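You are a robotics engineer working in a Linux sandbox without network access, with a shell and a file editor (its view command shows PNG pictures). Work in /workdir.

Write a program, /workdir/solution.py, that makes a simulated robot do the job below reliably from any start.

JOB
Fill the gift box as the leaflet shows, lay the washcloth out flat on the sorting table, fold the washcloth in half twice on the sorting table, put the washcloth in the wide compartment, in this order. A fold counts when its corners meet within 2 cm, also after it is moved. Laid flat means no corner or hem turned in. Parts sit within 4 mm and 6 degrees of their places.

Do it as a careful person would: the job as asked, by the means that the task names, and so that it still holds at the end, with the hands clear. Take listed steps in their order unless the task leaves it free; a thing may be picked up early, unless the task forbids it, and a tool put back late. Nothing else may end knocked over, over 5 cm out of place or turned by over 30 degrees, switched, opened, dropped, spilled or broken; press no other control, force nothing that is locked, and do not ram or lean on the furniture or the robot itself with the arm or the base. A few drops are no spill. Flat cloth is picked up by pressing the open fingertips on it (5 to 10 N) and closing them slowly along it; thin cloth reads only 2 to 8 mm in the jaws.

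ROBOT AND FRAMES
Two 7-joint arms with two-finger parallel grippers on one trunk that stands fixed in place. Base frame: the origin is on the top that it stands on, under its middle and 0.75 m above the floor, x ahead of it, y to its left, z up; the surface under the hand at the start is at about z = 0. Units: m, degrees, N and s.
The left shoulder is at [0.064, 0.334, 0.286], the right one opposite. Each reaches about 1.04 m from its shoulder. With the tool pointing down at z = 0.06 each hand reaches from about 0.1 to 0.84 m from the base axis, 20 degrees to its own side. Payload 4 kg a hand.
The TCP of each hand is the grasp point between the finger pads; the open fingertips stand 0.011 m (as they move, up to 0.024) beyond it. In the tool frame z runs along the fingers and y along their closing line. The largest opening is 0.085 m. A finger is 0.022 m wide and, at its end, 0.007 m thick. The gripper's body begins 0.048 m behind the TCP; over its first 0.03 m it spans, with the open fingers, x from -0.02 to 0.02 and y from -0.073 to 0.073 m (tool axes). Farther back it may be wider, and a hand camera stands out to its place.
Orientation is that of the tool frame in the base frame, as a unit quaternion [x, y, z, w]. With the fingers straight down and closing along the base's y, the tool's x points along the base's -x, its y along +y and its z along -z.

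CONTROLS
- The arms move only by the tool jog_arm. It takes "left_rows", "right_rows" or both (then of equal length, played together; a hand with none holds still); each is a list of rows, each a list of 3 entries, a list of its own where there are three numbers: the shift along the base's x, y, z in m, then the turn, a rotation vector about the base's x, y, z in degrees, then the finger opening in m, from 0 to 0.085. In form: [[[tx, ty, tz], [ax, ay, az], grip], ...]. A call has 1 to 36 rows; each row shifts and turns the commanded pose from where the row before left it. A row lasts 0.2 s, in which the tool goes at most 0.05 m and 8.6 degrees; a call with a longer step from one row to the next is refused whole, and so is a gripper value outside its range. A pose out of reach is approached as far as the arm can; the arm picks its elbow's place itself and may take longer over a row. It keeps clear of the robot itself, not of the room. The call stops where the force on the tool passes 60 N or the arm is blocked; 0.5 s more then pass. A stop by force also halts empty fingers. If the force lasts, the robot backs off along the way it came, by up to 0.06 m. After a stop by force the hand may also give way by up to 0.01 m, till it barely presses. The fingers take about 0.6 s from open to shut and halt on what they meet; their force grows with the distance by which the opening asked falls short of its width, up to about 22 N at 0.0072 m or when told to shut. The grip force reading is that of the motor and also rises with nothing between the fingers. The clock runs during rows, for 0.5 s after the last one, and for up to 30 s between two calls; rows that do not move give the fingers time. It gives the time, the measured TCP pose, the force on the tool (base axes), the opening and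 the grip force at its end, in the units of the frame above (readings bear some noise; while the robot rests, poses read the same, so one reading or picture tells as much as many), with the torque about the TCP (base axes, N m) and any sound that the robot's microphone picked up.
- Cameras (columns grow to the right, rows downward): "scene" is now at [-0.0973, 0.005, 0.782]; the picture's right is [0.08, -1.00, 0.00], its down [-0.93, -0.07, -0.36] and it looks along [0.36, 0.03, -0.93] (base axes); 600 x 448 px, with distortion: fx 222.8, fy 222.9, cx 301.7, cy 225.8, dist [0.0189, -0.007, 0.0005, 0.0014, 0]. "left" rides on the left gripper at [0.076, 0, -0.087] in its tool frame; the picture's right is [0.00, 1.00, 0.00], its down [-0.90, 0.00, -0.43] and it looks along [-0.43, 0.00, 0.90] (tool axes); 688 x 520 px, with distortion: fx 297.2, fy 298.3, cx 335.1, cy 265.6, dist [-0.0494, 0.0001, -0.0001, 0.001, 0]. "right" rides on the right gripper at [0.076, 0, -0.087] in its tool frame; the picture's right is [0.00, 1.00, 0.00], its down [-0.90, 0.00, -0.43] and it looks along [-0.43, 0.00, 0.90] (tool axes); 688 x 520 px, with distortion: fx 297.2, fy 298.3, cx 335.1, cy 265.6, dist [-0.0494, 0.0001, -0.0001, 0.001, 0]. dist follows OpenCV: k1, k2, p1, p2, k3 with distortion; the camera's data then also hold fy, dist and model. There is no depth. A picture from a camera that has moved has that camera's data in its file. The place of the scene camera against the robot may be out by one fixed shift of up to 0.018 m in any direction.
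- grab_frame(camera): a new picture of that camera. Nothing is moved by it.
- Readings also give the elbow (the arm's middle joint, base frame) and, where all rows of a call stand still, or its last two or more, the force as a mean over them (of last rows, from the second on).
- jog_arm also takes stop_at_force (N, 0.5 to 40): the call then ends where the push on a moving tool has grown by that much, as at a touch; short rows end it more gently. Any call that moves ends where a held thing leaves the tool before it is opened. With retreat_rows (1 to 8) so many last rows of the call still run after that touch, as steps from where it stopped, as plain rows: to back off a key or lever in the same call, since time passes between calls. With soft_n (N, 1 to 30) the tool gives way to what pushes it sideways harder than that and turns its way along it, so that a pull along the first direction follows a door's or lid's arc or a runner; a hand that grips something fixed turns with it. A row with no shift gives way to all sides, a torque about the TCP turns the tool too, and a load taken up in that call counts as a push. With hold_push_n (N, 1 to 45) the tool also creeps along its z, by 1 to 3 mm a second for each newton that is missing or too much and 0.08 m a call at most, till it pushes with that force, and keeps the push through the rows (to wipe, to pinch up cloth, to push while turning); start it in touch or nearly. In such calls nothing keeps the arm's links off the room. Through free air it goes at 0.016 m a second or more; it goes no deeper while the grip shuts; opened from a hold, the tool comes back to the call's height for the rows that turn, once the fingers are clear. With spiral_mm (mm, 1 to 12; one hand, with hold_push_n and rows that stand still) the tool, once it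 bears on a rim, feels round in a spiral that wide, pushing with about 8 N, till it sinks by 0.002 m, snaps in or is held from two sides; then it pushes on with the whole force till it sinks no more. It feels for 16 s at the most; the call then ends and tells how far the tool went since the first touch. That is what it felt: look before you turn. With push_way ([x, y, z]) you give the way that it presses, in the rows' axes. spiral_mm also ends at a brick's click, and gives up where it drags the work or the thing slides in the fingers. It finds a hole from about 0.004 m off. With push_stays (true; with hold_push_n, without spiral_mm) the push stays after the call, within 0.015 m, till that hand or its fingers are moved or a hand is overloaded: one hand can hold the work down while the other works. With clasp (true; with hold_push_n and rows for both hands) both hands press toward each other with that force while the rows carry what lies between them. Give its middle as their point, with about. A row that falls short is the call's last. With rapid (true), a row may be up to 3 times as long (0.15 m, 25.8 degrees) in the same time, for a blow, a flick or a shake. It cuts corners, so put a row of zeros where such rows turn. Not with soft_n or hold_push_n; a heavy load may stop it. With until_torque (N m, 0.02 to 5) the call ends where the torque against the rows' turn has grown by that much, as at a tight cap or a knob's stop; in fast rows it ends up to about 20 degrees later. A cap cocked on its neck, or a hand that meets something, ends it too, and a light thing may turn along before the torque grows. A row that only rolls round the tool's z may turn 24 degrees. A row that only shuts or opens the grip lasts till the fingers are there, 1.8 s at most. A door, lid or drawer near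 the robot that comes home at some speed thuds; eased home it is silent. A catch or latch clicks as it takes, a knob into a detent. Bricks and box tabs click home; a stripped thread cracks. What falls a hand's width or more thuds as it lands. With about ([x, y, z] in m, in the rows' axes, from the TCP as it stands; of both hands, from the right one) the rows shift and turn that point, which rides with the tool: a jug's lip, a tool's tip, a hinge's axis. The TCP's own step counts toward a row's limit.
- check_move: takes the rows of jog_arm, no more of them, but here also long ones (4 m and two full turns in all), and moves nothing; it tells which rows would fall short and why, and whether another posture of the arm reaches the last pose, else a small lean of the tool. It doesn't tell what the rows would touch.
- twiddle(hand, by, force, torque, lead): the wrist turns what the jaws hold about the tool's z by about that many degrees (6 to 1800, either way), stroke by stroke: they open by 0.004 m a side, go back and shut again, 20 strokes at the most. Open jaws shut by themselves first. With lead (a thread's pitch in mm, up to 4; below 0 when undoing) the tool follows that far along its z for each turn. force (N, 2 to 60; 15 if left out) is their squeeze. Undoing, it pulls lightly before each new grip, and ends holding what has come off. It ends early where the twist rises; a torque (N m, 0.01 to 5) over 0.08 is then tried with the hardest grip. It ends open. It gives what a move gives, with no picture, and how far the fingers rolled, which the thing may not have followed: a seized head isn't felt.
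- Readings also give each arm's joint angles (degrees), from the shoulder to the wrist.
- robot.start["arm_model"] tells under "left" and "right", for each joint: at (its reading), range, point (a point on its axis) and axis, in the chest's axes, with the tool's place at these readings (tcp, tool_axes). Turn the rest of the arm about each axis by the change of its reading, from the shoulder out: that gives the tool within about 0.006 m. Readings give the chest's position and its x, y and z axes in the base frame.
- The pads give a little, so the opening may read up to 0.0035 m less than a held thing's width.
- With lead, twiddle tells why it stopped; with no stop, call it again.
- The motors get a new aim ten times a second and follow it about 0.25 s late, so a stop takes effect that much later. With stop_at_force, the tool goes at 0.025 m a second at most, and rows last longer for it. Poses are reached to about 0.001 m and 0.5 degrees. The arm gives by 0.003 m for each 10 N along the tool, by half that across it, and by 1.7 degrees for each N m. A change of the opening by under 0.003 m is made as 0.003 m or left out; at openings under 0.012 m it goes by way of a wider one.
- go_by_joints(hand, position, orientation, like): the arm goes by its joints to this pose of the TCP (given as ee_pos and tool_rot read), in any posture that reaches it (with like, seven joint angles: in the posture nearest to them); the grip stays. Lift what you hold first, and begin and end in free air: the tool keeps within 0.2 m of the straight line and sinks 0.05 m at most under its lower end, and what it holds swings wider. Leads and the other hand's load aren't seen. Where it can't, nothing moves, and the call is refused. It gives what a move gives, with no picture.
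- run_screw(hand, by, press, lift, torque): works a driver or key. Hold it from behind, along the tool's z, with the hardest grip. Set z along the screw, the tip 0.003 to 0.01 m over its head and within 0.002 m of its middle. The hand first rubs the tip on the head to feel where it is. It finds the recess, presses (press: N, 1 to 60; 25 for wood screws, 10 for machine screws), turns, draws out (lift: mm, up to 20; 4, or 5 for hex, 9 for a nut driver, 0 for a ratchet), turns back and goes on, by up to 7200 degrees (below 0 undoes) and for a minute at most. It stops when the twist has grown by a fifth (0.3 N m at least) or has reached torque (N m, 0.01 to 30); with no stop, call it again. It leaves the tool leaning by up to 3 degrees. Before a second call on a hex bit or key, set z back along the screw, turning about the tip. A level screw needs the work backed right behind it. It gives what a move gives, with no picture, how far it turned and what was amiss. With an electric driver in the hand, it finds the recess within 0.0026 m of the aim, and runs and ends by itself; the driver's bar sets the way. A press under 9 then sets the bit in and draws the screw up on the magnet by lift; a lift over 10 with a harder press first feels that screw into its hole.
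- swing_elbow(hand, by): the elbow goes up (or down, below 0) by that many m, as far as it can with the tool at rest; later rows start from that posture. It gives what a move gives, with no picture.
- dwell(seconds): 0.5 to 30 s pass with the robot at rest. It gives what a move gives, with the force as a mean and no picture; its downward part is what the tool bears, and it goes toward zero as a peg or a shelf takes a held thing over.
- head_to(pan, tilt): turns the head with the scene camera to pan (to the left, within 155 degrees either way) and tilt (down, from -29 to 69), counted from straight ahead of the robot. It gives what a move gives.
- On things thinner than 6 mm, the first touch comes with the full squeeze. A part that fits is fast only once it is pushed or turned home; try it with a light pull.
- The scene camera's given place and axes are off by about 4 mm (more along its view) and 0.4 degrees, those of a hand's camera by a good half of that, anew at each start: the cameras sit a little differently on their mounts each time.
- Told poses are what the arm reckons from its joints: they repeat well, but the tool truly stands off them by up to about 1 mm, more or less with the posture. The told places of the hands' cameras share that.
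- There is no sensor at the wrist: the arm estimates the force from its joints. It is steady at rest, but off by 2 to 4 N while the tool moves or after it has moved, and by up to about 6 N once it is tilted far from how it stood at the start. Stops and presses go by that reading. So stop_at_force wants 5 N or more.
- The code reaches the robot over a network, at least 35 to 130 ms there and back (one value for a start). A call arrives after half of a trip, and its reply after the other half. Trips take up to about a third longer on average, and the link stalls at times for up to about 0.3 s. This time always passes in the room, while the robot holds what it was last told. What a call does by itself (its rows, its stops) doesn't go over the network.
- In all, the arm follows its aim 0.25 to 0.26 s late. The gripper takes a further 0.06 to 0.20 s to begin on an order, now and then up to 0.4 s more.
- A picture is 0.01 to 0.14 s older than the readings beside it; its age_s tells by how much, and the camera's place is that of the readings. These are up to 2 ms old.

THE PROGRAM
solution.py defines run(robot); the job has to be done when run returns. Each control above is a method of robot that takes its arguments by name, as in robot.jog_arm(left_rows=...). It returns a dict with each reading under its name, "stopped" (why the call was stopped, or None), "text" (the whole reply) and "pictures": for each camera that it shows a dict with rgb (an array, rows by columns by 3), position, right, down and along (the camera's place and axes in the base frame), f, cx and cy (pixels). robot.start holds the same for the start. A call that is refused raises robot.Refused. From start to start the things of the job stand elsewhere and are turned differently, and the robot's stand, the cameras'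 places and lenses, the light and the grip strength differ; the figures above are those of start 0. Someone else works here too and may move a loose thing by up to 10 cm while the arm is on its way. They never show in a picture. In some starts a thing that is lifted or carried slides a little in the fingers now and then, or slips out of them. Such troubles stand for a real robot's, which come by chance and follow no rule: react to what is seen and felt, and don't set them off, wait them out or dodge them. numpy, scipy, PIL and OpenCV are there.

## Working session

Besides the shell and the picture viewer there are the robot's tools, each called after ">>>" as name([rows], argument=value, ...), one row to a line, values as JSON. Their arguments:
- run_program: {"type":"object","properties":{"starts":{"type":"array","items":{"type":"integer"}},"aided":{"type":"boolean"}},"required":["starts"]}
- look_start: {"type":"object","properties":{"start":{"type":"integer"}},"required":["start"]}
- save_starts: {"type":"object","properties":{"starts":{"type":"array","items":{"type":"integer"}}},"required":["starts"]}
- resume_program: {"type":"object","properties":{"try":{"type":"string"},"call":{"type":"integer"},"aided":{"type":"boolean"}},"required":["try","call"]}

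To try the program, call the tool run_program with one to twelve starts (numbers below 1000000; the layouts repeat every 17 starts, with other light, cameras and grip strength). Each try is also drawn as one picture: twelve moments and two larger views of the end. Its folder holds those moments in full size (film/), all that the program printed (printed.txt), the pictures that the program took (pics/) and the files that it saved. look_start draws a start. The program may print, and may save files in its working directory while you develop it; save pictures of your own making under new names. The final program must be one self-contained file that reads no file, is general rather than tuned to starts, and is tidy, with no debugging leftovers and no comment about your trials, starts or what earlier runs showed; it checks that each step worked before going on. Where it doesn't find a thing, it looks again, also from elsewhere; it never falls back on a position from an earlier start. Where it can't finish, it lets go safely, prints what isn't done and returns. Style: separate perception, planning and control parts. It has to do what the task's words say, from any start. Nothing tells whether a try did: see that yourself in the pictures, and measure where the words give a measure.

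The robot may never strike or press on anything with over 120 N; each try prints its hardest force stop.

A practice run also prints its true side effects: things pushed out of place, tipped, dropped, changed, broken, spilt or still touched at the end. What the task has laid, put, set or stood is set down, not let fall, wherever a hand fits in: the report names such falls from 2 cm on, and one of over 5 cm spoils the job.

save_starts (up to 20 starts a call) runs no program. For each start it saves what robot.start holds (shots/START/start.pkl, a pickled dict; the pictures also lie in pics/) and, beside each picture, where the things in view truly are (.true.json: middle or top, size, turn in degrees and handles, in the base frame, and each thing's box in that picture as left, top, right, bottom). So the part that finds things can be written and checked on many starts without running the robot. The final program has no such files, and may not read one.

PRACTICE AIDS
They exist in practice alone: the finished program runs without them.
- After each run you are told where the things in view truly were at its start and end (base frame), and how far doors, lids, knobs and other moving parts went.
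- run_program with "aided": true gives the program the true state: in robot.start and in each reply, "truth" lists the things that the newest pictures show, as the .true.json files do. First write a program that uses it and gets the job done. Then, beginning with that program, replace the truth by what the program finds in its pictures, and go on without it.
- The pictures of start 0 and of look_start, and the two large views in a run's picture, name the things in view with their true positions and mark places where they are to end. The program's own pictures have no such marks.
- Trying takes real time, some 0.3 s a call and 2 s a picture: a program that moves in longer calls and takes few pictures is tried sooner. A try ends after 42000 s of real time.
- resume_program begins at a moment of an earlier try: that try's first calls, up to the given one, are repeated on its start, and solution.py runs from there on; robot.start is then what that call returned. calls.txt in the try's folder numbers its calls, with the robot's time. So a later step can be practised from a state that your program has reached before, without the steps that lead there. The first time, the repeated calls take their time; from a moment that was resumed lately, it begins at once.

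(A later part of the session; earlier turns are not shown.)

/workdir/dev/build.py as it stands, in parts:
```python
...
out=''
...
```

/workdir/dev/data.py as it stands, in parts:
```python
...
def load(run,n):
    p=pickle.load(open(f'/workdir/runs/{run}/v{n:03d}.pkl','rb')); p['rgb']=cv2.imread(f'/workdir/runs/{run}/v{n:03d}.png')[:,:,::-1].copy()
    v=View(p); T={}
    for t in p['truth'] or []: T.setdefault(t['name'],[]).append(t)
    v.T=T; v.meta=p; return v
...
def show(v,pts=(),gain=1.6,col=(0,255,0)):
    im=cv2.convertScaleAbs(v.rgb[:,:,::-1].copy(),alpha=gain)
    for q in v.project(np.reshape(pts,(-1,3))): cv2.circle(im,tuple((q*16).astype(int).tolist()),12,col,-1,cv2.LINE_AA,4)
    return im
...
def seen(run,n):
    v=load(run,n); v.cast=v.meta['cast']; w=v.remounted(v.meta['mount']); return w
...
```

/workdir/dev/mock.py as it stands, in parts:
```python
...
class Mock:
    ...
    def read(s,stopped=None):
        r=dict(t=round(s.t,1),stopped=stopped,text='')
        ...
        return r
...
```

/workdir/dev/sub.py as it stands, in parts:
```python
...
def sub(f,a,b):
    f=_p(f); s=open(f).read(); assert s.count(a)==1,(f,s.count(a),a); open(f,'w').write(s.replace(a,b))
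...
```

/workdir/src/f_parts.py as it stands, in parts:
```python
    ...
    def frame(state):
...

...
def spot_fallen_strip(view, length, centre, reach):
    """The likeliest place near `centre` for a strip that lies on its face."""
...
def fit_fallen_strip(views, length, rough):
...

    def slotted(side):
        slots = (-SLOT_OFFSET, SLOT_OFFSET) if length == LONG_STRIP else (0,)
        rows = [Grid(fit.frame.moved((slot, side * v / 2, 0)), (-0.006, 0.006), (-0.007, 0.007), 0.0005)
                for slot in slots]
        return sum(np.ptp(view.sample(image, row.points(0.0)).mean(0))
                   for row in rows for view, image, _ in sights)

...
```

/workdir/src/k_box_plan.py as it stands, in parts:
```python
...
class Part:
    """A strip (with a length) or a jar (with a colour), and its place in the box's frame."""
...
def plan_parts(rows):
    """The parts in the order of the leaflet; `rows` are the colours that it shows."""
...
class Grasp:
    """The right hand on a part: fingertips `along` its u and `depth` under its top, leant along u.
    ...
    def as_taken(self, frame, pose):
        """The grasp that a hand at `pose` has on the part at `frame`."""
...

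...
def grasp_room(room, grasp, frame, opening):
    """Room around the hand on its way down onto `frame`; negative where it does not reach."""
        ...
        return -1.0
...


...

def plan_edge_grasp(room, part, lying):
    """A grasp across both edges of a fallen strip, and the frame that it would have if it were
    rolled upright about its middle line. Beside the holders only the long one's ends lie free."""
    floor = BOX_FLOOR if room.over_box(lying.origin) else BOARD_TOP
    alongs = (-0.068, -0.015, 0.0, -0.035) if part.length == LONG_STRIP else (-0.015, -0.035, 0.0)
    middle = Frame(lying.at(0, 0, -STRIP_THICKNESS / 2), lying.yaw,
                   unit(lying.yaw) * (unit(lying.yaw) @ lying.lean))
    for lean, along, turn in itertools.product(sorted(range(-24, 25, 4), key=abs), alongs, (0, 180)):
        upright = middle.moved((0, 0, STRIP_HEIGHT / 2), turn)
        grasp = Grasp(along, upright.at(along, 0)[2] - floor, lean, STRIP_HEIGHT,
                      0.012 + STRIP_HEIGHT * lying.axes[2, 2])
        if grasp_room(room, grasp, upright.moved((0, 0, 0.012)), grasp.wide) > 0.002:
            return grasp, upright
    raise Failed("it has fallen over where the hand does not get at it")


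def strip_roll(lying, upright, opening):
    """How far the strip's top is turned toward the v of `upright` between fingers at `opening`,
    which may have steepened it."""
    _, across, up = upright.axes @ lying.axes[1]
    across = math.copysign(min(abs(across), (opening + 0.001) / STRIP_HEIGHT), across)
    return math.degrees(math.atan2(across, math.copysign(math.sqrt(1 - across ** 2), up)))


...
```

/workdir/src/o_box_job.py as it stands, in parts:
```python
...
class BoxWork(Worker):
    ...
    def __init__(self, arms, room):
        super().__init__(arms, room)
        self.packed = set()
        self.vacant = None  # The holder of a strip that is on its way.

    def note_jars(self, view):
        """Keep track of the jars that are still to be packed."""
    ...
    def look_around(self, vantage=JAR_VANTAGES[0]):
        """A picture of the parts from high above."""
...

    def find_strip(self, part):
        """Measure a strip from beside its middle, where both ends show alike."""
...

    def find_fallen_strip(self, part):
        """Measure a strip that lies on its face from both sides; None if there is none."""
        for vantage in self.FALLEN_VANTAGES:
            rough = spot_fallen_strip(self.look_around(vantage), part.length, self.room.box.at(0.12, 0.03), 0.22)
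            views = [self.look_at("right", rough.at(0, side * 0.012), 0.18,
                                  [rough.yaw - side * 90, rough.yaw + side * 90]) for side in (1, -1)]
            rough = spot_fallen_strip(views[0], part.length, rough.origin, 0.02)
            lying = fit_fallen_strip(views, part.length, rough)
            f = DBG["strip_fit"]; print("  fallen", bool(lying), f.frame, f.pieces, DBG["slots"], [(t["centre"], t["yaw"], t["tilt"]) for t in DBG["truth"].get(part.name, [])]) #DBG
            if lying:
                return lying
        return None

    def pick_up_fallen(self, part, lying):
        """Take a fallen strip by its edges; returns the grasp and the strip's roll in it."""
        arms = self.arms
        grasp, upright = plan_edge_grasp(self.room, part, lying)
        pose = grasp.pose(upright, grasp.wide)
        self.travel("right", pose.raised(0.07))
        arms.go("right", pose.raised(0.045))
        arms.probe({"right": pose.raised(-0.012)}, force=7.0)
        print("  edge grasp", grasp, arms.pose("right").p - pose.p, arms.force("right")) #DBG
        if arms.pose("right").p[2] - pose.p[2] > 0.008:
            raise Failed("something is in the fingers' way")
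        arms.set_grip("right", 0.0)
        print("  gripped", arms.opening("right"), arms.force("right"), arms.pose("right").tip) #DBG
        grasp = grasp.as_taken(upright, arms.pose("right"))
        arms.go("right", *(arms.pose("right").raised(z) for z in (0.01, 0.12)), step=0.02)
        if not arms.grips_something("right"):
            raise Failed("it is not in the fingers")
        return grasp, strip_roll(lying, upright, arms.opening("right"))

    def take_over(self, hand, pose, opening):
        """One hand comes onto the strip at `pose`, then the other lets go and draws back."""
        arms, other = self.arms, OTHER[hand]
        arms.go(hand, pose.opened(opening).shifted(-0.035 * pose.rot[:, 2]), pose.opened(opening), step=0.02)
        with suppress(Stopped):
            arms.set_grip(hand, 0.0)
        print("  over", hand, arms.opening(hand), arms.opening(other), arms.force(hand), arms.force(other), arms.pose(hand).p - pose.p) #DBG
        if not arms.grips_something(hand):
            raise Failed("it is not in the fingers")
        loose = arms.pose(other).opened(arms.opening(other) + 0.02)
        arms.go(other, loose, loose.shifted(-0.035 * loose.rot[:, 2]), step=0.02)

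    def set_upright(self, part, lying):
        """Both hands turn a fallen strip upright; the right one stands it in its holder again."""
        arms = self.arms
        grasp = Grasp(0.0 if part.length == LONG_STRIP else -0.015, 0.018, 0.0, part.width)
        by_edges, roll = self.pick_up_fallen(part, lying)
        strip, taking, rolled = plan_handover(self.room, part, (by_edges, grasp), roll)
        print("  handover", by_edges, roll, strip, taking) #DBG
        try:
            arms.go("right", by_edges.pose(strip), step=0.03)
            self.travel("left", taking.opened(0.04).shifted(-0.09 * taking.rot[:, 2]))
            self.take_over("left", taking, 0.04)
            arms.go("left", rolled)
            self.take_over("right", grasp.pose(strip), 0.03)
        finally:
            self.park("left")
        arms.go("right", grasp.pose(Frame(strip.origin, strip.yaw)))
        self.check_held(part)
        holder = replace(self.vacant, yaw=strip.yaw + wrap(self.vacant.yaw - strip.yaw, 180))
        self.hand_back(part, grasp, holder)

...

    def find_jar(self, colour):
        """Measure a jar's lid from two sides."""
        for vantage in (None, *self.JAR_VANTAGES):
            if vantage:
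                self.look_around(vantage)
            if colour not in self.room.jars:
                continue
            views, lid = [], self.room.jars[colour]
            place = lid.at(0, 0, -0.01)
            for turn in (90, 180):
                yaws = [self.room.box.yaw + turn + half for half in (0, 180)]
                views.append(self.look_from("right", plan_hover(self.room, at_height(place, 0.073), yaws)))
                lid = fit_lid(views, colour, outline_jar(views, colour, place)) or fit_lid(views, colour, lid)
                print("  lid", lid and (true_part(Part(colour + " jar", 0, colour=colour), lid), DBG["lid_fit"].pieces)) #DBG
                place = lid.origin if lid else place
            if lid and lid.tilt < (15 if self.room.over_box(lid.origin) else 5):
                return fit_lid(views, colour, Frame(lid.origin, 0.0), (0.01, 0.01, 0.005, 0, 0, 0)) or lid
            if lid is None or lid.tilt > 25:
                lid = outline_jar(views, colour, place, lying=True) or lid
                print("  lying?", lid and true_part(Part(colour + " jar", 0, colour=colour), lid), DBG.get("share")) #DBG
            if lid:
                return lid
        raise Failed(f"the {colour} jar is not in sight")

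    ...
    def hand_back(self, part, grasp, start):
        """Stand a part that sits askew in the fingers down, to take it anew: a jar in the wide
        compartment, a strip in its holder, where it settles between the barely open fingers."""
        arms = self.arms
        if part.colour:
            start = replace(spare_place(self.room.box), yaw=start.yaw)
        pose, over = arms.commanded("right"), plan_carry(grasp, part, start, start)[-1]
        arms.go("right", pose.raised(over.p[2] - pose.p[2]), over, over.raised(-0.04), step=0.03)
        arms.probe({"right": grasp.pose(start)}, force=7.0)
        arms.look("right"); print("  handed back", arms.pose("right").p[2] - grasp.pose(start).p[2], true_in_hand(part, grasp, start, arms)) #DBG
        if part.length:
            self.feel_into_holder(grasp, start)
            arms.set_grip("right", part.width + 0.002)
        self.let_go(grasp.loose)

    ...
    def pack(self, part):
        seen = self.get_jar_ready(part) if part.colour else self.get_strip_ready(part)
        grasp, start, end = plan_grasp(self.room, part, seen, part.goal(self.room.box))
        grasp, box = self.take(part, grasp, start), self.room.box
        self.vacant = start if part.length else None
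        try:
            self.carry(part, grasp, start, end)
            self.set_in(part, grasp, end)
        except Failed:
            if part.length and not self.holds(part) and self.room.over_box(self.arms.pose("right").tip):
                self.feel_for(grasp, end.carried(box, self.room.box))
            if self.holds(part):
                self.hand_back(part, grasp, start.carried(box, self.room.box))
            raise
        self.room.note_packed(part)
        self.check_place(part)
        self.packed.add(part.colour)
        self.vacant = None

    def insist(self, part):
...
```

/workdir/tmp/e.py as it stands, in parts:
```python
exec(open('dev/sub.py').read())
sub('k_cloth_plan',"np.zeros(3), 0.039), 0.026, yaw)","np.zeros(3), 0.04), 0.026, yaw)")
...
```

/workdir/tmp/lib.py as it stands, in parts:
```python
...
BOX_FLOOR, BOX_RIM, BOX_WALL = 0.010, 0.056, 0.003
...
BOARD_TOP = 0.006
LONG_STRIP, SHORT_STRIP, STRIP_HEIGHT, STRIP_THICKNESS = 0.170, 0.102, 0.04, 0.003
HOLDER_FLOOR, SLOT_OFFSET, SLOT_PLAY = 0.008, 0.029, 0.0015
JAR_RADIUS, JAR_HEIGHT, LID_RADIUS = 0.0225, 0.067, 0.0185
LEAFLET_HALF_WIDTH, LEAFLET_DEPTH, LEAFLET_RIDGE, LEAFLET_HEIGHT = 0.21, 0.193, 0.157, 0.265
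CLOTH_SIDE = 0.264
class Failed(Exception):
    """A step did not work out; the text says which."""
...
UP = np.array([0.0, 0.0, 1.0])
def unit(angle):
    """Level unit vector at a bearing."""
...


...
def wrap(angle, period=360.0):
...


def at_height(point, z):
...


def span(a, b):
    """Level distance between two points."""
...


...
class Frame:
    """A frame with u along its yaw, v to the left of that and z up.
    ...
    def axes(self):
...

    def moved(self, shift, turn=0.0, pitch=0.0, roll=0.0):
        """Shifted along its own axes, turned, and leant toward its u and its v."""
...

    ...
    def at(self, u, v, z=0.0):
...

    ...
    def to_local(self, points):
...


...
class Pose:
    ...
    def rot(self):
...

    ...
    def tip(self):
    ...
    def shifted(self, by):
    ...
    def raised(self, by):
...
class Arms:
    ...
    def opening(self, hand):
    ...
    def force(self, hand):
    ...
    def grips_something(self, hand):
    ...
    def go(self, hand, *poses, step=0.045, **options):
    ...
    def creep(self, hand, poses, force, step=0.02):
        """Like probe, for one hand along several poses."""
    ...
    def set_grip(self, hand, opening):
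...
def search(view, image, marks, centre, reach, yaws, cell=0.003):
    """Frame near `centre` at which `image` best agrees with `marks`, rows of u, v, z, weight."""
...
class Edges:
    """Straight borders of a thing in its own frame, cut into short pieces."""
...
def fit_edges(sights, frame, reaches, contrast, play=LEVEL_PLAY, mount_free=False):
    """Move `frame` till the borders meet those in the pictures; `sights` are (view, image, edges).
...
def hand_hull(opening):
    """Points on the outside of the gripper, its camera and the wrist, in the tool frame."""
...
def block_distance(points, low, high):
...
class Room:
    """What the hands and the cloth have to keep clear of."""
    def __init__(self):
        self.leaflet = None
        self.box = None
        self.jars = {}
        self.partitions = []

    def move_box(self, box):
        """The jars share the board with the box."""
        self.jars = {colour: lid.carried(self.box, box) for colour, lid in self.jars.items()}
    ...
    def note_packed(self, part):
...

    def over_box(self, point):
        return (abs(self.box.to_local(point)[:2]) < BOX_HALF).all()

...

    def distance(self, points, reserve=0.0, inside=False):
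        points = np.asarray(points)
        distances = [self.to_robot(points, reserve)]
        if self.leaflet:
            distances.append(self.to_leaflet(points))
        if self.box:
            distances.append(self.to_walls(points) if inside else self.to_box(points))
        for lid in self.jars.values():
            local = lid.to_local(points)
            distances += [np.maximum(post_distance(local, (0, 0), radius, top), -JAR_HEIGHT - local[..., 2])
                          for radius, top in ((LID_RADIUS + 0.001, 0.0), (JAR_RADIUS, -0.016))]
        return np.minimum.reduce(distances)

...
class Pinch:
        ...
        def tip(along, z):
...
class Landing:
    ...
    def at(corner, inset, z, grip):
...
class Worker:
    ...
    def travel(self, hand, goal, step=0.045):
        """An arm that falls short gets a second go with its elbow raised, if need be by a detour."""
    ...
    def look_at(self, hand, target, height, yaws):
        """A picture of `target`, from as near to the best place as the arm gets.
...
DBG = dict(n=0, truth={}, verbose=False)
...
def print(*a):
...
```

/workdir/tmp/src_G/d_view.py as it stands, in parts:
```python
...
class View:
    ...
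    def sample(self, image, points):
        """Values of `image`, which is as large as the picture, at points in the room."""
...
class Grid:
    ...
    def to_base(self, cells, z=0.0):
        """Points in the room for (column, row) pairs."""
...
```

View /workdir/runs/171_start1027/film.png

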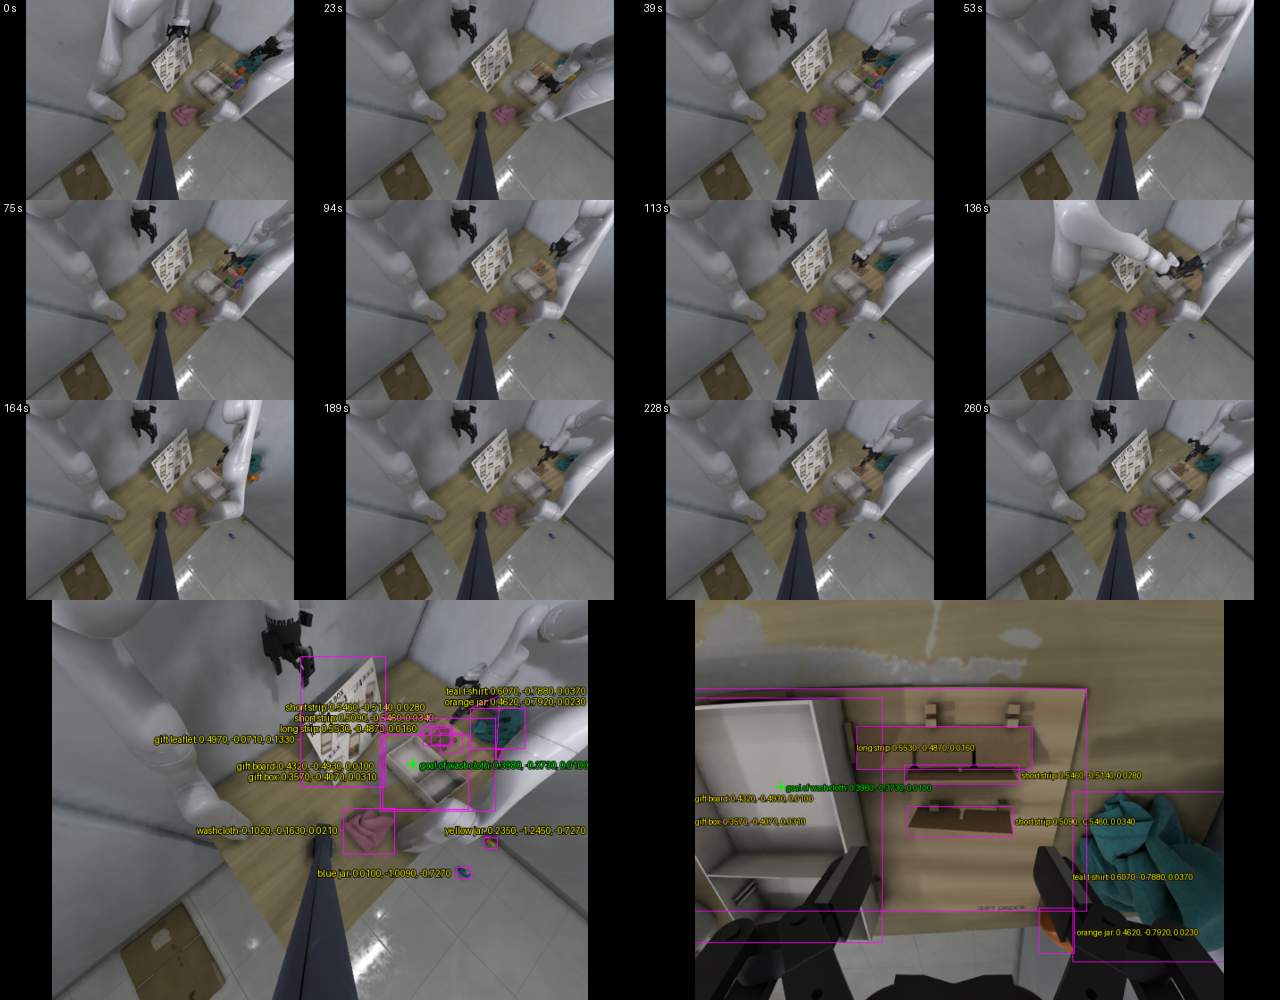

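```bash
cd /workdir && cat > tmp/lg.py <<'EOF'
import sys,re
pat=sys.argv[2] if len(sys.argv)>2 else '.'
for l in open('runs/%s/log.txt'%sys.argv[1]):
    if re.search(pat,l):
        l=re.sub(r'np.float\d*|array|Frame|origin=|Grasp','',l.rstrip()); l=re.sub(r'(\d\.\d{3})\d+',r'\1',l); print(re.sub(' +',' ',l)[:230])
EOF
for s in 1020 1026 1028 1029 1030 1022 1031; do echo == $s; python3 tmp/lg.py 171_start$s 'fallen|edge grasp|over (left|right)' | head -6; done
python3 - <<'EOF'
import cv2,numpy as np,re
ims=[]
for s in (1020,1026,1028,1029,1030,1031):
    n=[int(l[1:l.index(']')]) for l in open('runs/171_start%d/log.txt'%s) if 'fallen' in l][0]
    im=cv2.convertScaleAbs(cv2.imread('runs/171_start%d/v%03d.png'%(s,n)),alpha=1.3)[:380,60:630].copy(); cv2.putText(im,str(s),(5,20),0,0.7,(0,255,255),2); ims.append(im)
cv2.imwrite('tmp/a.png',np.vstack([np.hstack(ims[k:k+2]) for k in range(0,6,2)]))
EOF
sed -n '/^def spot_strip/,/^def spot_fallen/p' src/f_parts.py; sed -n '/^def search/,/^def /p' src/*.py | head -30
```

```text
== 1020
[15] fallen True (([ 0.458, -0.545 , 0.019]), yaw=(-45.596), lean=([-16.264, -16.175, 0. ])) 54 ((1.626), (0.259)) [([0.459, -0.545, 0.016], -45.0, 117), ([0.53, -0.517, 0.028], -45.0, 0)]
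[19] fallen True (([ 0.458, -0.546, 0.020]), yaw=(-45.599), lean=([-16.855, -17.313, 0. ])) 52 ((1.599), (0.263)) [([0.459, -0.545, 0.016], -45.0, 117), ([0.53, -0.517, 0.028], -45.0, 0)]
[23] fallen True (([ 0.457, -0.545, 0.019]), yaw=(-45.538), lean=([-16.474, -15.906 , 0. ])) 50 ((2.031), (0.249)) [([0.459, -0.545, 0.016], -45.0, 117), ([0.53, -0.517, 0.028], -45.0, 0)]
== 1026
[20] fallen True (([ 0.491, -0.505, 0.020 ]), yaw=(-71.124), lean=([-32.614, -10.472, 0. ])) 63 ((0.037), (1.138)) [([0.245, -0.461, 0.03], -135.0, 0), ([0.492, -0.505, 0.018], -71.0, 56)]
[20] edge grasp (along=-0.015, depth=(0.033), lean=0, width=0.04, wide=(0.045)) [0.000 0.000 0.014] [ 0.1 -0.4 1.3]
[24] fallen True (([ 0.491, -0.505, 0.020]), yaw=(-68.163), lean=([-30.390, -11.895, 0. ])) 63 ((0.021), (1.213)) [([0.245, -0.461, 0.03], -135.0, 0), ([0.492, -0.504, 0.018], -68.0, 58)]
[24] edge grasp (along=-0.015, depth=(0.033), lean=0, width=0.04, wide=(0.045)) [0.000 0.000 0.014] [ 0. -0.5 -1. ]
[28] fallen True (([ 0.491, -0.505, 0.020]), yaw=(-65.443), lean=([-28.308, -12.661, 0. ])) 62 ((0.047), (1.159)) [([0.245, -0.461, 0.03], -135.0, 0), ([0.491, -0.504, 0.018], -65.0, 59)]
[28] edge grasp (along=-0.015, depth=(0.032), lean=0, width=0.04, wide=(0.046)) [-0.000 0.000 0.014] [-0.1 0.4 -0.5]
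== 1028
[10] fallen False (([ 0.448, -0.501, 0.025]), yaw=(-40.498), lean=([31.222, 37.180, 0. ])) 19 ((1.258), (1.644)) [([0.446, -0.491, 0.05], -30.0, 63)]
[13] fallen False (([ 0.467, -0.515, 0.017]), yaw=(-42.542), lean=([-23.653, -38.359, 0. ])) 17 ((0.183), (0.206)) [([0.446, -0.491, 0.05], -30.0, 63)]
[16] fallen False (([ 0.454, -0.505, 0.031]), yaw=(-37.776), lean=([ 10.614, -22.176, 0. ])) 19 ((0.199), (0.362)) [([0.446, -0.491, 0.05], -30.0, 63)]
[30] fallen False (([ 0.465, -0.514 , 0.015]), yaw=(-42.941), lean=([-24.193, -38.045 , 0. ])) 18 ((0.236), (0.165)) [([0.446, -0.491, 0.05], -30.0, 63)]
[33] fallen True (([ 0.449, -0.492, 0.048 ]), yaw=(-23.641), lean=([32.878, 11.624, 0. ])) 72 ((0.213), (2.626)) [([0.446, -0.491, 0.05], -30.0, 63)]
[33] edge grasp (along=-0.068, depth=(0.029), lean=0, width=0.04, wide=(0.044)) [0.001 0.002 0.011 ] [3.8 4.7 2.4]
== 1029
[15] fallen True (([ 0.502, -0.534, 0.023]), yaw=(-50.158), lean=([-0.354, 0.333, 0. ])) 64 ((0.066), (1.665)) [([0.502, -0.535, 0.022], -50.0, 90), ([0.531, -0.516, 0.028], -45.0, 0)]
[15] edge grasp (along=-0.015, depth=(0.035), lean=0, width=0.04, wide=(0.051)) [0.000 0.000 0.041] [0.6 2.7 0.5]
[19] fallen True (([ 0.502, -0.534, 0.024]), yaw=(-50.196), lean=([-0.786, 0.080, 0. ])) 64 ((0.060), (1.792)) [([0.502, -0.535, 0.022], -50.0, 90), ([0.531, -0.516, 0.028], -45.0, 0)]
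[19] edge grasp (along=-0.015, depth=(0.036), lean=0, width=0.04, wide=(0.051)) [0.000 0.000 0.040] [-1.4 1.8 3.9]
[23] fallen True (([ 0.502, -0.534, 0.024]), yaw=(-50.114), lean=([0.103, 0.037, 0. ])) 62 ((0.090), (1.949)) [([0.502, -0.535, 0.022], -50.0, 90), ([0.531, -0.517, 0.028], -45.0, 0)]
[23] edge grasp (along=-0.015, depth=(0.036), lean=0, width=0.04, wide=(0.051)) [0.000 0.000 0.035] [-1.4 3.9 2.9]
== 1030
[21] fallen False (([ 0.322, -0.535, 0.071]), yaw=(46.251), lean=([-17.665, -28.846, 0. ])) 28 ((0.192), (0.079)) [([0.247, -0.46, 0.03], -135.0, 0), ([0.328, -0.526, 0.058], -130.0, 90)]
[24] fallen False (([ 0.328 , -0.533, 0.046]), yaw=(49.774), lean=([-33.555, 27.219, 0. ])) 31 ((0.193), (0.099)) [([0.247, -0.46, 0.03], -135.0, 0), ([0.328, -0.526, 0.058], -130.0, 90)]
[27] fallen True (([ 0.328 , -0.524, 0.059]), yaw=(49.963), lean=([0.792 , 0.083, 0. ])) 62 ((1.407), (0.161)) [([0.247, -0.46, 0.03], -135.0, 0), ([0.328, -0.526, 0.058], -130.0, 90)]
[31] fallen False (([ 0.331, -0.534, 0.051]), yaw=(45.463), lean=([-0.305, 50.436, 0. ])) 19 ((0.070), (0.250)) [([0.247, -0.46, 0.03], -135.0, 0), ([0.328, -0.526, 0.058], -130.0, 90)]
[34] fallen False (([ 0.328, -0.533, 0.044]), yaw=(49.931), lean=([-32.983, 27.324, 0. ])) 29 ((0.245), (0.133)) [([0.247, -0.46, 0.03], -135.0, 0), ([0.328, -0.526, 0.058], -130.0, 90)]
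[37] fallen False (([ 0.341, -0.501, 0.001]), yaw=(-40.482), lean=([9.970, 3.976, 0. ])) 25 ((0.079), (0.056)) [([0.247, -0.46, 0.03], -135.0, 0), ([0.328, -0.526, 0.058], -130.0, 90)]
== 1022
[15] fallen True (([ 0.381, -0.528, 0.041]), yaw=(-13.538), lean=([ 25.629, -25.225, 0. ])) 61 ((0.062), (1.007)) [([0.38, -0.528, 0.04], -8.0, 72), ([0.495, -0.551, 0.028], -45.0, 0)]
[15] edge grasp (along=-0.035, depth=(0.033), lean=0, width=0.04, wide=(0.044)) [-0.000 -0.000 0.001] [2.8 1.3 0.1]
[19] fallen False (([ 0.386, -0.527, 0.040]), yaw=(-24.330), lean=([ 19.178, -13.469, 0. ])) 27 ((0.097), (0.865)) [([0.384, -0.529, 0.039], -28.0, 82), ([0.495, -0.551, 0.028], -45.0, 0)]
[22] fallen False (([ 0.497, -0.550, 0.009 ]), yaw=(-49.901), lean=([36.057, 39.984, 0. ])) 27 ((0.163), (0.225)) [([0.384, -0.529, 0.039], -28.0, 82), ([0.495, -0.551, 0.028], -45.0, 0)]
[25] fallen True (([ 0.385 , -0.528, 0.040]), yaw=(-30.817), lean=([ 25.480, -22.392, 0. ])) 60 ((0.160), (0.789)) [([0.384, -0.529, 0.039], -28.0, 82), ([0.495, -0.551, 0.028], -45.0, 0)]
[25] edge grasp (along=-0.015, depth=(0.041), lean=0, width=0.04, wide=(0.045)) [-0.000 0.000 -0.000] [1.9 1.3 1.4]
== 1031
[20] fallen True (([ 0.415 , -0.488, 0.039]), yaw=(-8.286), lean=([ 27.454, -21.040, 0. ])) 54 ((0.081), (1.151)) [([0.244, -0.461, 0.03], -135.0, 0), ([0.416, -0.489, 0.04], 176.0, 69)]
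[20] edge grasp (along=-0.015, depth=(0.042), lean=0, width=0.04, wide=(0.044)) [0.000 0.001 0.039] [-0.8 -1. 0.7]
[24] fallen True (([ 0.418, -0.491, 0.038 ]), yaw=(-7.883), lean=([ 24.771, -24.106, 0. ])) 58 ((0.055), (1.144)) [([0.243, -0.46, 0.03], -135.0, 0), ([0.418, -0.492, 0.038], 177.0, 70)]
[24] edge grasp (along=-0.015, depth=(0.042), lean=0, width=0.04, wide=(0.044)) [-1.017e-05 3.204e-04 6.552e-04] [-0.3 -0.5 2.9]
[24] over left 0.004 0.037 [-1.3 -0.1 -0.9] [-1.6 -1.3 1.5] [ 0.000 -0.000 0.000]
[24] over right 0.003 0.002 [-1.9 -0.4 2.3] [-1.9 0.4 -0.9] [ 7.339e-04 -5.927e-04 7.541e-05]
def spot_strip(view, length, centre, reach, box, least):
    """The frame on top of a strip that stands outside the narrow compartment, or None.

    Brown faces are tried in turn; `least` is the share of its silhouette that has to show.
    """
    u, heights = length / 2, (0.022, 0.032, 0.042)
    marks = np.array([(x, 0, z, 1) for x in np.linspace(0.004 - u, u - 0.004, 12) for z in heights]
                     + [(x, 0, 0.058, -1.5) for x in np.linspace(-u, u, 12)]
                     + [(side * (u + 0.006), 0, z, -3) for side in (-1, 1) for z in heights])
    brown, fits = (view.brown - 0.12) * view.past_fingers, []

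    def leave_out(frame, *sides):
        corners = view.project(frame.to_base(list(itertools.product(*sides))))
        cv2.fillConvexPoly(brown, cv2.convexHull(corners.astype(np.int32)), 0.0)

    leave_out(box, (-BOX_HALF[0], BOX_HALF[0]), (-BOX_HALF[1], DIVIDER), (0, BOX_RIM))
    while len(fits) < 5 and not any(fit.agreement > 0.85 for fit in fits):
        frame = search(view, brown, marks, centre, reach, range(-90, 90, 3), 0.002)
        frame.origin[2] = HOLDER_FLOOR + STRIP_HEIGHT
        fits.append(fit_strip(view, length, frame))
        leave_out(frame, (-u, u), (-0.003, 0.003), (-STRIP_HEIGHT, 0))
    best = max(fits, key=lambda fit: fit.agreement)
    DBG["strip_fit"] = best #DBG
    return best.frame if best.agreement > least else None


def spot_fallen_strip(view, length, centre, reach):
def search(view, image, marks, centre, reach, yaws, cell=0.003):
    """Frame near `centre` at which `image` best agrees with `marks`, rows of u, v, z, weight."""
    rim = math.ceil(np.linalg.norm(marks[:, :2], axis=1).max() / cell) + 1
    count = 2 * round(reach / cell) + 1
    bounds = np.array([-(count // 2 + rim), count // 2 + rim + 0.5]) * cell
    grid = Grid(Frame(at_height(centre, 0), 0), bounds, bounds, cell)
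    levels = {z: view.sample(image, grid.points(z)) for z in set(marks[:, 2])}
    best = (-np.inf, None)
    for yaw in yaws:
        offsets = (marks[:, :2] @ Frame(None, yaw).axes[:2, :2] / cell).round().astype(int) + rim
        score = sum(weight * levels[z][row:row + count, column:column + count]
                    for (column, row), (z, weight) in zip(offsets, marks[:, 2:].astype(float)))
        if score.max() > best[0]:
            row, column = np.unravel_index(score.argmax(), score.shape)
            best = score.max(), Frame(grid.to_base([column + rim, row + rim]), float(yaw))
    return best[1]


class Edges:
    """Straight borders of a thing in its own frame, cut into short pieces."""

    def __init__(self, borders, piece=0.016):
        """`borders` holds start, end and the side on which the picture's values are higher."""
        points, inward = [], []
        for start, end, side in borders:
            count = max(1, round(math.dist(start, end) / piece))
            points += list(np.linspace(start, end, count * 9).reshape(count, 9, 3))
            inward += [side] * count
        self.points, self.inward = np.array(points), np.array(inward, float)
```

View /workdir/tmp/a.png

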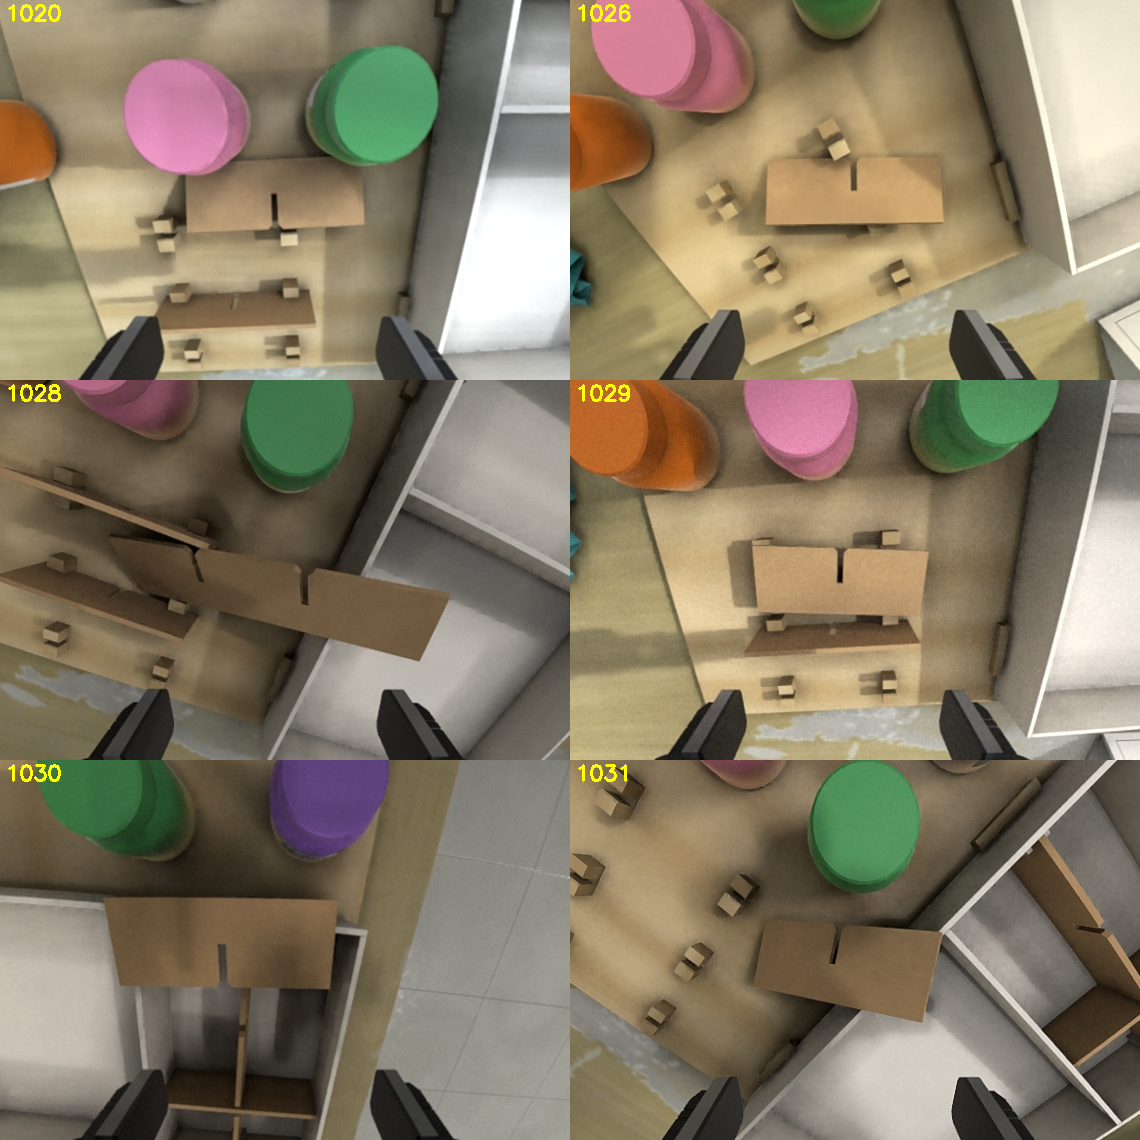

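```bash
cd /workdir && python3 - <<'EOF'
exec(open('dev/sub.py').read())
import re
sub('a_head','''HOLDER_FLOOR, SLOT_OFFSET, SLOT_PLAY = 0.008, 0.029, 0.0015
''','''HOLDER_FLOOR, SLOT_OFFSET, SLOT_PLAY = 0.008, 0.029, 0.0015
HOLDER_MIDDLE, HOLDER_ROWS, PEG_OFFSET, PEG_TOP = 0.211, (0.028, 0.078, 0.128), 0.035, 0.021
''')
# room
sub('j_room','''        self.partitions = []

''','''        self.partitions = []
        self.vacant = {}  # Where strips stood, by the rows of their holders.

''')
sub('j_room','''    def over_box(self, point):''','''    def note_holder(self, strip, vacant):
        """A strip has left the place `strip` or come back to it."""
        for row in HOLDER_ROWS:
            if span(strip.origin, self.box.at(HOLDER_MIDDLE, row)) < 0.015:
                self.vacant.pop(row, None)
                if vacant:
                    self.vacant[row] = strip

    def over_box(self, point):''')
sub('j_room','''    def distance(self, points, reserve=0.0, inside=False):''','''    def to_holders(self, points):
        """Distance to the pegs beside the box and to the short strips that stand between them."""
        local = self.box.to_local(points) - [HOLDER_MIDDLE, 0, 0]
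        blocks = [((side * PEG_OFFSET, row, 0), (0.005, 0.011, PEG_TOP))
                  for row in HOLDER_ROWS for side in (-1, 1)]
        blocks += [((0, row, 0), (SHORT_STRIP / 2, 0.004, HOLDER_FLOOR + STRIP_HEIGHT))
                   for row in HOLDER_ROWS if row not in self.vacant]
        return min(block_distance(local - foot, np.negative(size), size).min() for foot, size in blocks)

    def distance(self, points, reserve=0.0, inside=False):''')
# planning
s=open('src/k_box_plan.py').read()
a=s.index('def plan_edge_grasp'); b=s.index('def strip_roll')
s=s[:a]+'''def plan_edge_grasp(room, part, lying):
    """The roomiest grasp across both edges of a fallen strip, with the frame that the strip would
    have if it were rolled upright about its middle line; or None."""
    floor = BOX_FLOOR if room.over_box(lying.origin) else BOARD_TOP
    middle = Frame(lying.at(0, 0, -STRIP_THICKNESS / 2), lying.yaw,
                   unit(lying.yaw) * (unit(lying.yaw) @ lying.lean))
    _, breadth, rise = abs(middle.axes @ lying.axes[1]) * STRIP_HEIGHT
    options = []
    for lean, along, turn in itertools.product(
            range(-24, 25, 8), np.arange(0, 0.008 - part.length / 2, -0.006), (0, 180)):
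        upright = middle.moved((0, 0, STRIP_HEIGHT / 2), turn)
        depth = min((STRIP_HEIGHT + rise) / 2 + 0.007, upright.at(along, 0)[2] - floor)
        grasp = Grasp(along, depth, lean, breadth, breadth + 0.011)
        off_floor = upright.moved((0, 0, max(0.0, 0.017 - grasp.pose(upright, breadth).tip[2])))
        pose = grasp.pose(off_floor)
        hull = np.concatenate([hand_hull(grasp.wide - less) for less in (0.0, 0.007, 0.014)])
        clear = min(grasp_room(room, grasp, off_floor, grasp.wide), room.to_holders(pose.p + hull @ pose.rot.T))
        if clear > 0.0005:
            options.append((min(clear, 0.005) + 0.02 * along - 5e-5 * abs(lean), grasp, upright))
    return max(options, key=lambda option: option[0])[1:] if options else None


'''+s[b:]
open('src/k_box_plan.py','w').write(s)
# perception
s=open('src/f_parts.py').read()
a=s.index('def spot_fallen_strip'); b=s.index('    def slotted(side)')
s=s[:a]+'''def spot_fallen_strip(view, length, centre, reach):
    """The likeliest place near `centre`, and at its height, for a strip that lies on its face."""
    u, z = length / 2, centre[2]
    marks = np.array([(x, v, z, 1 if abs(v) < 0.02 else -1) for x in np.linspace(0.005 - u, u - 0.005, 16)
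                      for v in (-0.026, -0.01, 0, 0.01, 0.026)]
                     + [(side * (u + 0.008), v, z, -3) for side in (-1, 1) for v in (-0.01, 0, 0.01)])
    card = (np.clip(view.brown, 0.12, 0.18) - 0.12) * view.past_fingers
    return search(view, card, marks, centre, reach, range(-90, 90, 3), 0.002).moved((0, 0, z))


def fit_fallen_strip(views, length, rough):
    """The frame on the upper face of a strip that lies near `rough`, its v toward its top; or None.

    Its slots have to show: in the top half of the long strip, in the bottom half of a short one.
    """
    u, v = length / 2, STRIP_HEIGHT / 2
    edges = Edges([border for side in (-1, 1) for border in (
        ((0.003 - u, side * v, 0), (u - 0.003, side * v, 0), -side * unit(90)),
        ((side * u, 0.003 - v, 0), (side * u, v - 0.003, 0), -side * unit(0)))], piece=0.008)
    middle, sights = rough.to_base(np.outer(np.linspace(-0.8, 0.8, 30), (u, 0, 0))), []
    for view in views:
        unlike = view.log_rgb - np.median(view.sample(view.log_rgb, middle), axis=0)
        unlike = 3 * abs(unlike[..., 0] - unlike[..., 1]) + abs(unlike[..., 1])
        sights.append((view, -np.sqrt(unlike + 0.15), edges))
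    guesses = [rough.moved((0, 0, z), 0, pitch, roll) for z, pitch, roll in (
        (-0.006, 0, 0), (0.006, 0, 0), (0, 0, -25), (0, 0, 25), (0, -22, 0), (0, 22, 0))]
    fit = max((fit_edges(sights, guess, (0.007, 0.004, 0.002, 0.001), 0.03, (0.02, 0.02, 0.02, 5, 10, 20))
               for guess in guesses), key=lambda fit: fit.pieces)
    DBG["strip_fit"] = fit #DBG

'''+s[b:]
a=s.index('    DBG["slots"]'); b=s.index('\n\n\n',a)
s=s[:a]+'''    upper, lower = slotted(1), slotted(-1)
    DBG["slots"] = upper, lower #DBG
    if (fit.pieces < 0.6 * len(views) * len(edges.points) or fit.frame.tilt > 50
            or max(upper, lower) < 0.2 + 3 * min(upper, lower)):
        return None
    return fit.frame.moved((0, 0, 0), 180 * ((upper > lower) != (length == LONG_STRIP)))'''+s[b:]
open('src/f_parts.py','w').write(s)
# job
s=open('src/o_box_job.py').read()
s=s.replace('''        self.vacant = None  # The holder of a strip that is on its way.
''','')
a=s.index('    def find_fallen_strip'); b=s.index('    def take_over')
s=s[:a]+'''    def find_fallen_strip(self, part):
        """Measure a strip that lies on the board or on the box from both sides; None if there is none."""
        for vantage in self.FALLEN_VANTAGES:
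            view = self.look_around(vantage)
            rough = spot_fallen_strip(view, part.length, self.room.box.at(0.12, 0.03, 0.025), 0.22)
            views = [self.look_at("right", rough.at(0, side * 0.012), 0.18,
                                  [rough.yaw - side * 90, rough.yaw + side * 90]) for side in (1, -1)]
            for view, z in itertools.product(views, (0.016, 0.038, 0.056)):
                near = spot_fallen_strip(view, part.length, at_height(rough.origin, z), 0.03)
                lying = fit_fallen_strip(views, part.length, near)
                f = DBG["strip_fit"]; print("  fallen", bool(lying), f.frame, f.pieces, DBG["slots"], [(t["centre"], t["yaw"], t["tilt"]) for t in DBG["truth"].get(part.name, [])]) #DBG
                if lying:
                    return lying
        return None

    def pick_up_fallen(self, grasp, upright):
        """Take a fallen strip by its edges; returns the grasp as it came out.

        Nothing of another width is lifted: it might be a holder or a wall of the box.
        """
        arms, pose = self.arms, grasp.pose(upright, grasp.wide)
        way = pose.rot[:, 2]
        self.travel("right", pose.shifted(-0.03 * way).raised(0.05))
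        arms.creep("right", [pose.shifted(-0.03 * way), pose.shifted(0.003 * way)], force=7.0)
        print("  edge grasp", grasp, arms.pose("right").p - pose.p, arms.force("right")) #DBG
        if arms.pose("right").p[2] - pose.p[2] > 0.007:
            raise Failed("something is in the fingers' way")
        arms.set_grip("right", 0.0)
        print("  gripped", arms.opening("right"), arms.force("right"), arms.pose("right").tip) #DBG
        if not 0.7 * STRIP_HEIGHT < arms.opening("right") < STRIP_HEIGHT + 0.0015:
            raise Failed("it is not in the fingers")
        grasp = grasp.as_taken(upright, arms.pose("right"))
        arms.go("right", *(arms.pose("right").raised(z) for z in (0.01, 0.12)), step=0.02)
        if not arms.grips_something("right"):
            raise Failed("it is not in the fingers")
        return grasp

'''+s[b:]
a=s.index('    def set_upright'); b=s.index('        strip, taking, rolled')
s=s[:a]+'''    def set_upright(self, part, by_edges, roll):
        """Both hands turn a strip upright that is held `by_edges`; it goes back into a holder."""
        arms = self.arms
        grasp = Grasp(0.0 if part.length == LONG_STRIP else -0.015, 0.018, 0.0, part.width)
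'''+s[b:]
a=s.index('        holder = replace(self.vacant'); b=s.index('    def find_jar')
s=s[:a]+'''        holder = self.room.vacant[max(self.room.vacant)]
        self.hand_back(part, grasp, replace(holder, yaw=strip.yaw + wrap(holder.yaw - strip.yaw, 180)))

    def get_strip_ready(self, part):
        """A strip that is neither in a holder nor in its place may have to be stood up first."""
        lying = len(self.room.vacant) > len(self.room.partitions) and self.find_fallen_strip(part)
        plan = lying and plan_edge_grasp(self.room, part, lying)
        if plan:
            grasp, upright = plan
            grasp = self.pick_up_fallen(grasp, upright)
            self.set_upright(part, grasp, strip_roll(lying, upright, self.arms.opening("right")))
        return self.find_strip(part)

'''+s[b:]
s=s.replace('''                self.vacant = None
                return
''','''                return self.room.note_holder(holder, vacant=False)
''').replace('''        self.vacant = start if part.length else None
''','''        if part.length:
            self.room.note_holder(start, vacant=True)
''').replace('''        self.packed.add(part.colour)
        self.vacant = None
''','''        self.packed.add(part.colour)
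''')
open('src/o_box_job.py','w').write(s)
EOF
grep -n "self.vacant" src/o_box_job.py; sed -n 1,30p src/d_view.py
cat > tmp/t3.py <<'EOF'
exec(open('dev/data.py').read())
import time
np.set_printoptions(precision=3)
ims=[]
for s,n,L,vac in ((1020,15,0,2),(1026,20,0,3),(1028,10,1,1),(1028,13,1,1),(1029,15,0,2),(1029,15,0,3),(1030,21,0,3),(1030,24,0,3),(1022,15,0,2),(1022,19,0,2),(1031,20,0,3),(1027,16,1,1),(1027,10,1,1),(1027,20,1,1),(1024,26,0,3),(1025,20,0,3)):
    run='171_start%d'%s; vs=[seen(run,k) for k in (n-1,n)]; length=LONG_STRIP if L else SHORT_STRIP
    T=load(run,n-2).T; B=T['gift box'][0]; box=Frame(at_height(B['centre'],0),B['yaw']); t=time.time()
    rough=spot_fallen_strip(seen(run,n-2),length,box.at(0.12,0.03,0.025),0.22)
    for k,(view,z) in enumerate(itertools.product(vs,(0.016,0.038,0.056))):
        lying=fit_fallen_strip(vs,length,spot_fallen_strip(view,length,at_height(rough.origin,z),0.03))
        if lying: break
    name='long strip' if L else 'short strip'
    builtins.print(s,n,k,lying and (lying.origin,round(lying.yaw),round(lying.tilt),DBG['strip_fit'].pieces),[(x['centre'],x['yaw'],x['tilt']) for x in T[name] if x['tilt']>0],'%.1fs'%(time.time()-t))
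    if lying:
        room=Room(); room.box=box; room.vacant={r:0 for r in (0.128,0.028,0.078)[:vac]}
        for p in plan_parts([[],[]])[:vac-1]: room.note_packed(p)
        room.jars={k:Frame(np.array(v[0]['centre'])+UP*JAR_HEIGHT/2,0) for k,v in T.items() if k.endswith('jar')}
        t=time.time(); plan=plan_edge_grasp(room,Part(name,0,length),lying); builtins.print('     ',plan and np.array(list(vars(plan[0]).values())),'%.1fs'%(time.time()-t))
    if s in(1026,1020): ims.append(show(vs[1],[box.at(0.211+a*0.035+b*0.005,r+c*0.011,0.021) for a in(-1,1) for b in (-1,1) for c in (-1,1) for r in HOLDER_ROWS],1.2))
cv2.imwrite('tmp/a.png',np.hstack(ims))
EOF
python3 tmp/t3.py
```

```text
# ======================================================================================
# Perception: cameras and colours
# ======================================================================================

class View:
    """A picture with its camera and, for a hand's camera, the opening of the fingers before it."""

    def __init__(self, picture, cast=np.ones(3), opening=WIDE_OPEN):
        self.rgb, self.cast, self.opening = np.asarray(picture["rgb"]), cast, opening
        self.position = np.array(picture["position"], float)
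        axes = np.array([picture[key] for key in ("right", "down", "along")], float)
        self.axes = Rotation.from_matrix(axes).as_matrix()
        self.matrix = np.array([[picture["f"], 0, picture["cx"]],
                                [0, picture.get("fy", picture["f"]), picture["cy"]], [0, 0, 1]])
        self.dist = np.array(picture.get("dist", np.zeros(5)), float)

    def remounted(self, error):
        """This view with its camera shifted (m) and turned (rad) in its own axes."""
        view = copy.copy(self)
        view.position = self.position + error[:3] @ self.axes
        view.axes = Rotation.from_rotvec(error[3:]).as_matrix().T @ self.axes
        return view

    def project(self, points):
        local = (np.asarray(points) - self.position) @ self.axes.T
        depth = np.maximum(local[..., 2], 1e-4)
        x, y = local[..., 0] / depth, local[..., 1] / depth
        k1, k2, p1, p2 = self.dist[:4]
        r2 = np.minimum(x * x + y * y, 4.0)
        k = 1 + k1 * r2 + k2 * r2 * r2
1020 15 0 (array([ 0.458, -0.546,  0.019]), 134, 23, 55) [([0.459, -0.545, 0.016], -45.0, 117)] 0.7s
      None 0.4s
1026 20 0 (array([ 0.492, -0.506,  0.021]), -71, 34, 63) [([0.492, -0.505, 0.018], -71.0, 56)] 0.8s
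      [-0.036  0.033  0.     0.033  0.044] 0.4s
1028 10 1 (array([ 0.446, -0.491,  0.051]), 155, 33, 81) [([0.446, -0.491, 0.05], -30.0, 63)] 2.2s
      [0.    0.035 0.    0.037 0.048] 0.4s
1028 13 2 (array([ 0.446, -0.491,  0.051]), 155, 34, 73) [([0.446, -0.491, 0.05], -30.0, 63)] 2.6s
      [0.    0.035 0.    0.037 0.048] 0.5s
1029 15 0 (array([ 0.503, -0.535,  0.024]), -50, 0, 64) [([0.502, -0.535, 0.022], -50.0, 90)] 0.7s
      None 0.4s
1029 15 0 (array([ 0.503, -0.535,  0.024]), -50, 0, 64) [([0.502, -0.535, 0.022], -50.0, 90)] 0.6s
      [-0.006  0.027 16.     0.04   0.051] 0.4s
1030 21 1 (array([ 0.329, -0.525,  0.06 ]), 230, 2, 62) [([0.328, -0.526, 0.058], -130.0, 90)] 1.4s
      [-0.012  0.028  0.     0.04   0.051] 0.4s
1030 24 1 (array([ 0.329, -0.525,  0.06 ]), 230, 1, 64) [([0.328, -0.526, 0.058], -130.0, 90)] 1.4s
      [-0.012  0.027  0.     0.04   0.051] 0.4s
1022 15 0 (array([ 0.382, -0.529,  0.041]), -14, 36, 61) [([0.38, -0.528, 0.04], -8.0, 72)] 0.9s
      [ -0.042   0.03  -16.      0.038   0.049] 0.4s
1022 19 0 (array([ 0.385, -0.529,  0.04 ]), -31, 34, 58) [([0.384, -0.529, 0.039], -28.0, 82)] 0.9s
      [0.    0.029 0.    0.04  0.051] 0.3s
1031 20 0 (array([ 0.416, -0.488,  0.04 ]), -8, 35, 54) [([0.416, -0.489, 0.04], 176.0, 69)] 0.9s
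      [ -0.036   0.031 -16.      0.038   0.049] 0.4s
1027 16 5 None [([0.521, -0.481, 0.03], -45.0, 3)] 4.5s
1027 10 5 None [([0.521, -0.481, 0.03], -45.0, 3)] 5.2s
1027 20 0 (array([ 0.555, -0.483,  0.017]), -51, 22, 76) [([0.557, -0.484, 0.017], -51.0, 63)] 0.9s
      [-0.042  0.029  0.     0.037  0.048] 0.7s
1024 26 5 None [] 4.3s
1025 20 0 (array([ 0.539, -0.502,  0.023]), -51, 0, 62) [([0.539, -0.502, 0.022], -51.0, 90)] 0.7s
      [0.    0.027 0.    0.04  0.051] 0.4s
```

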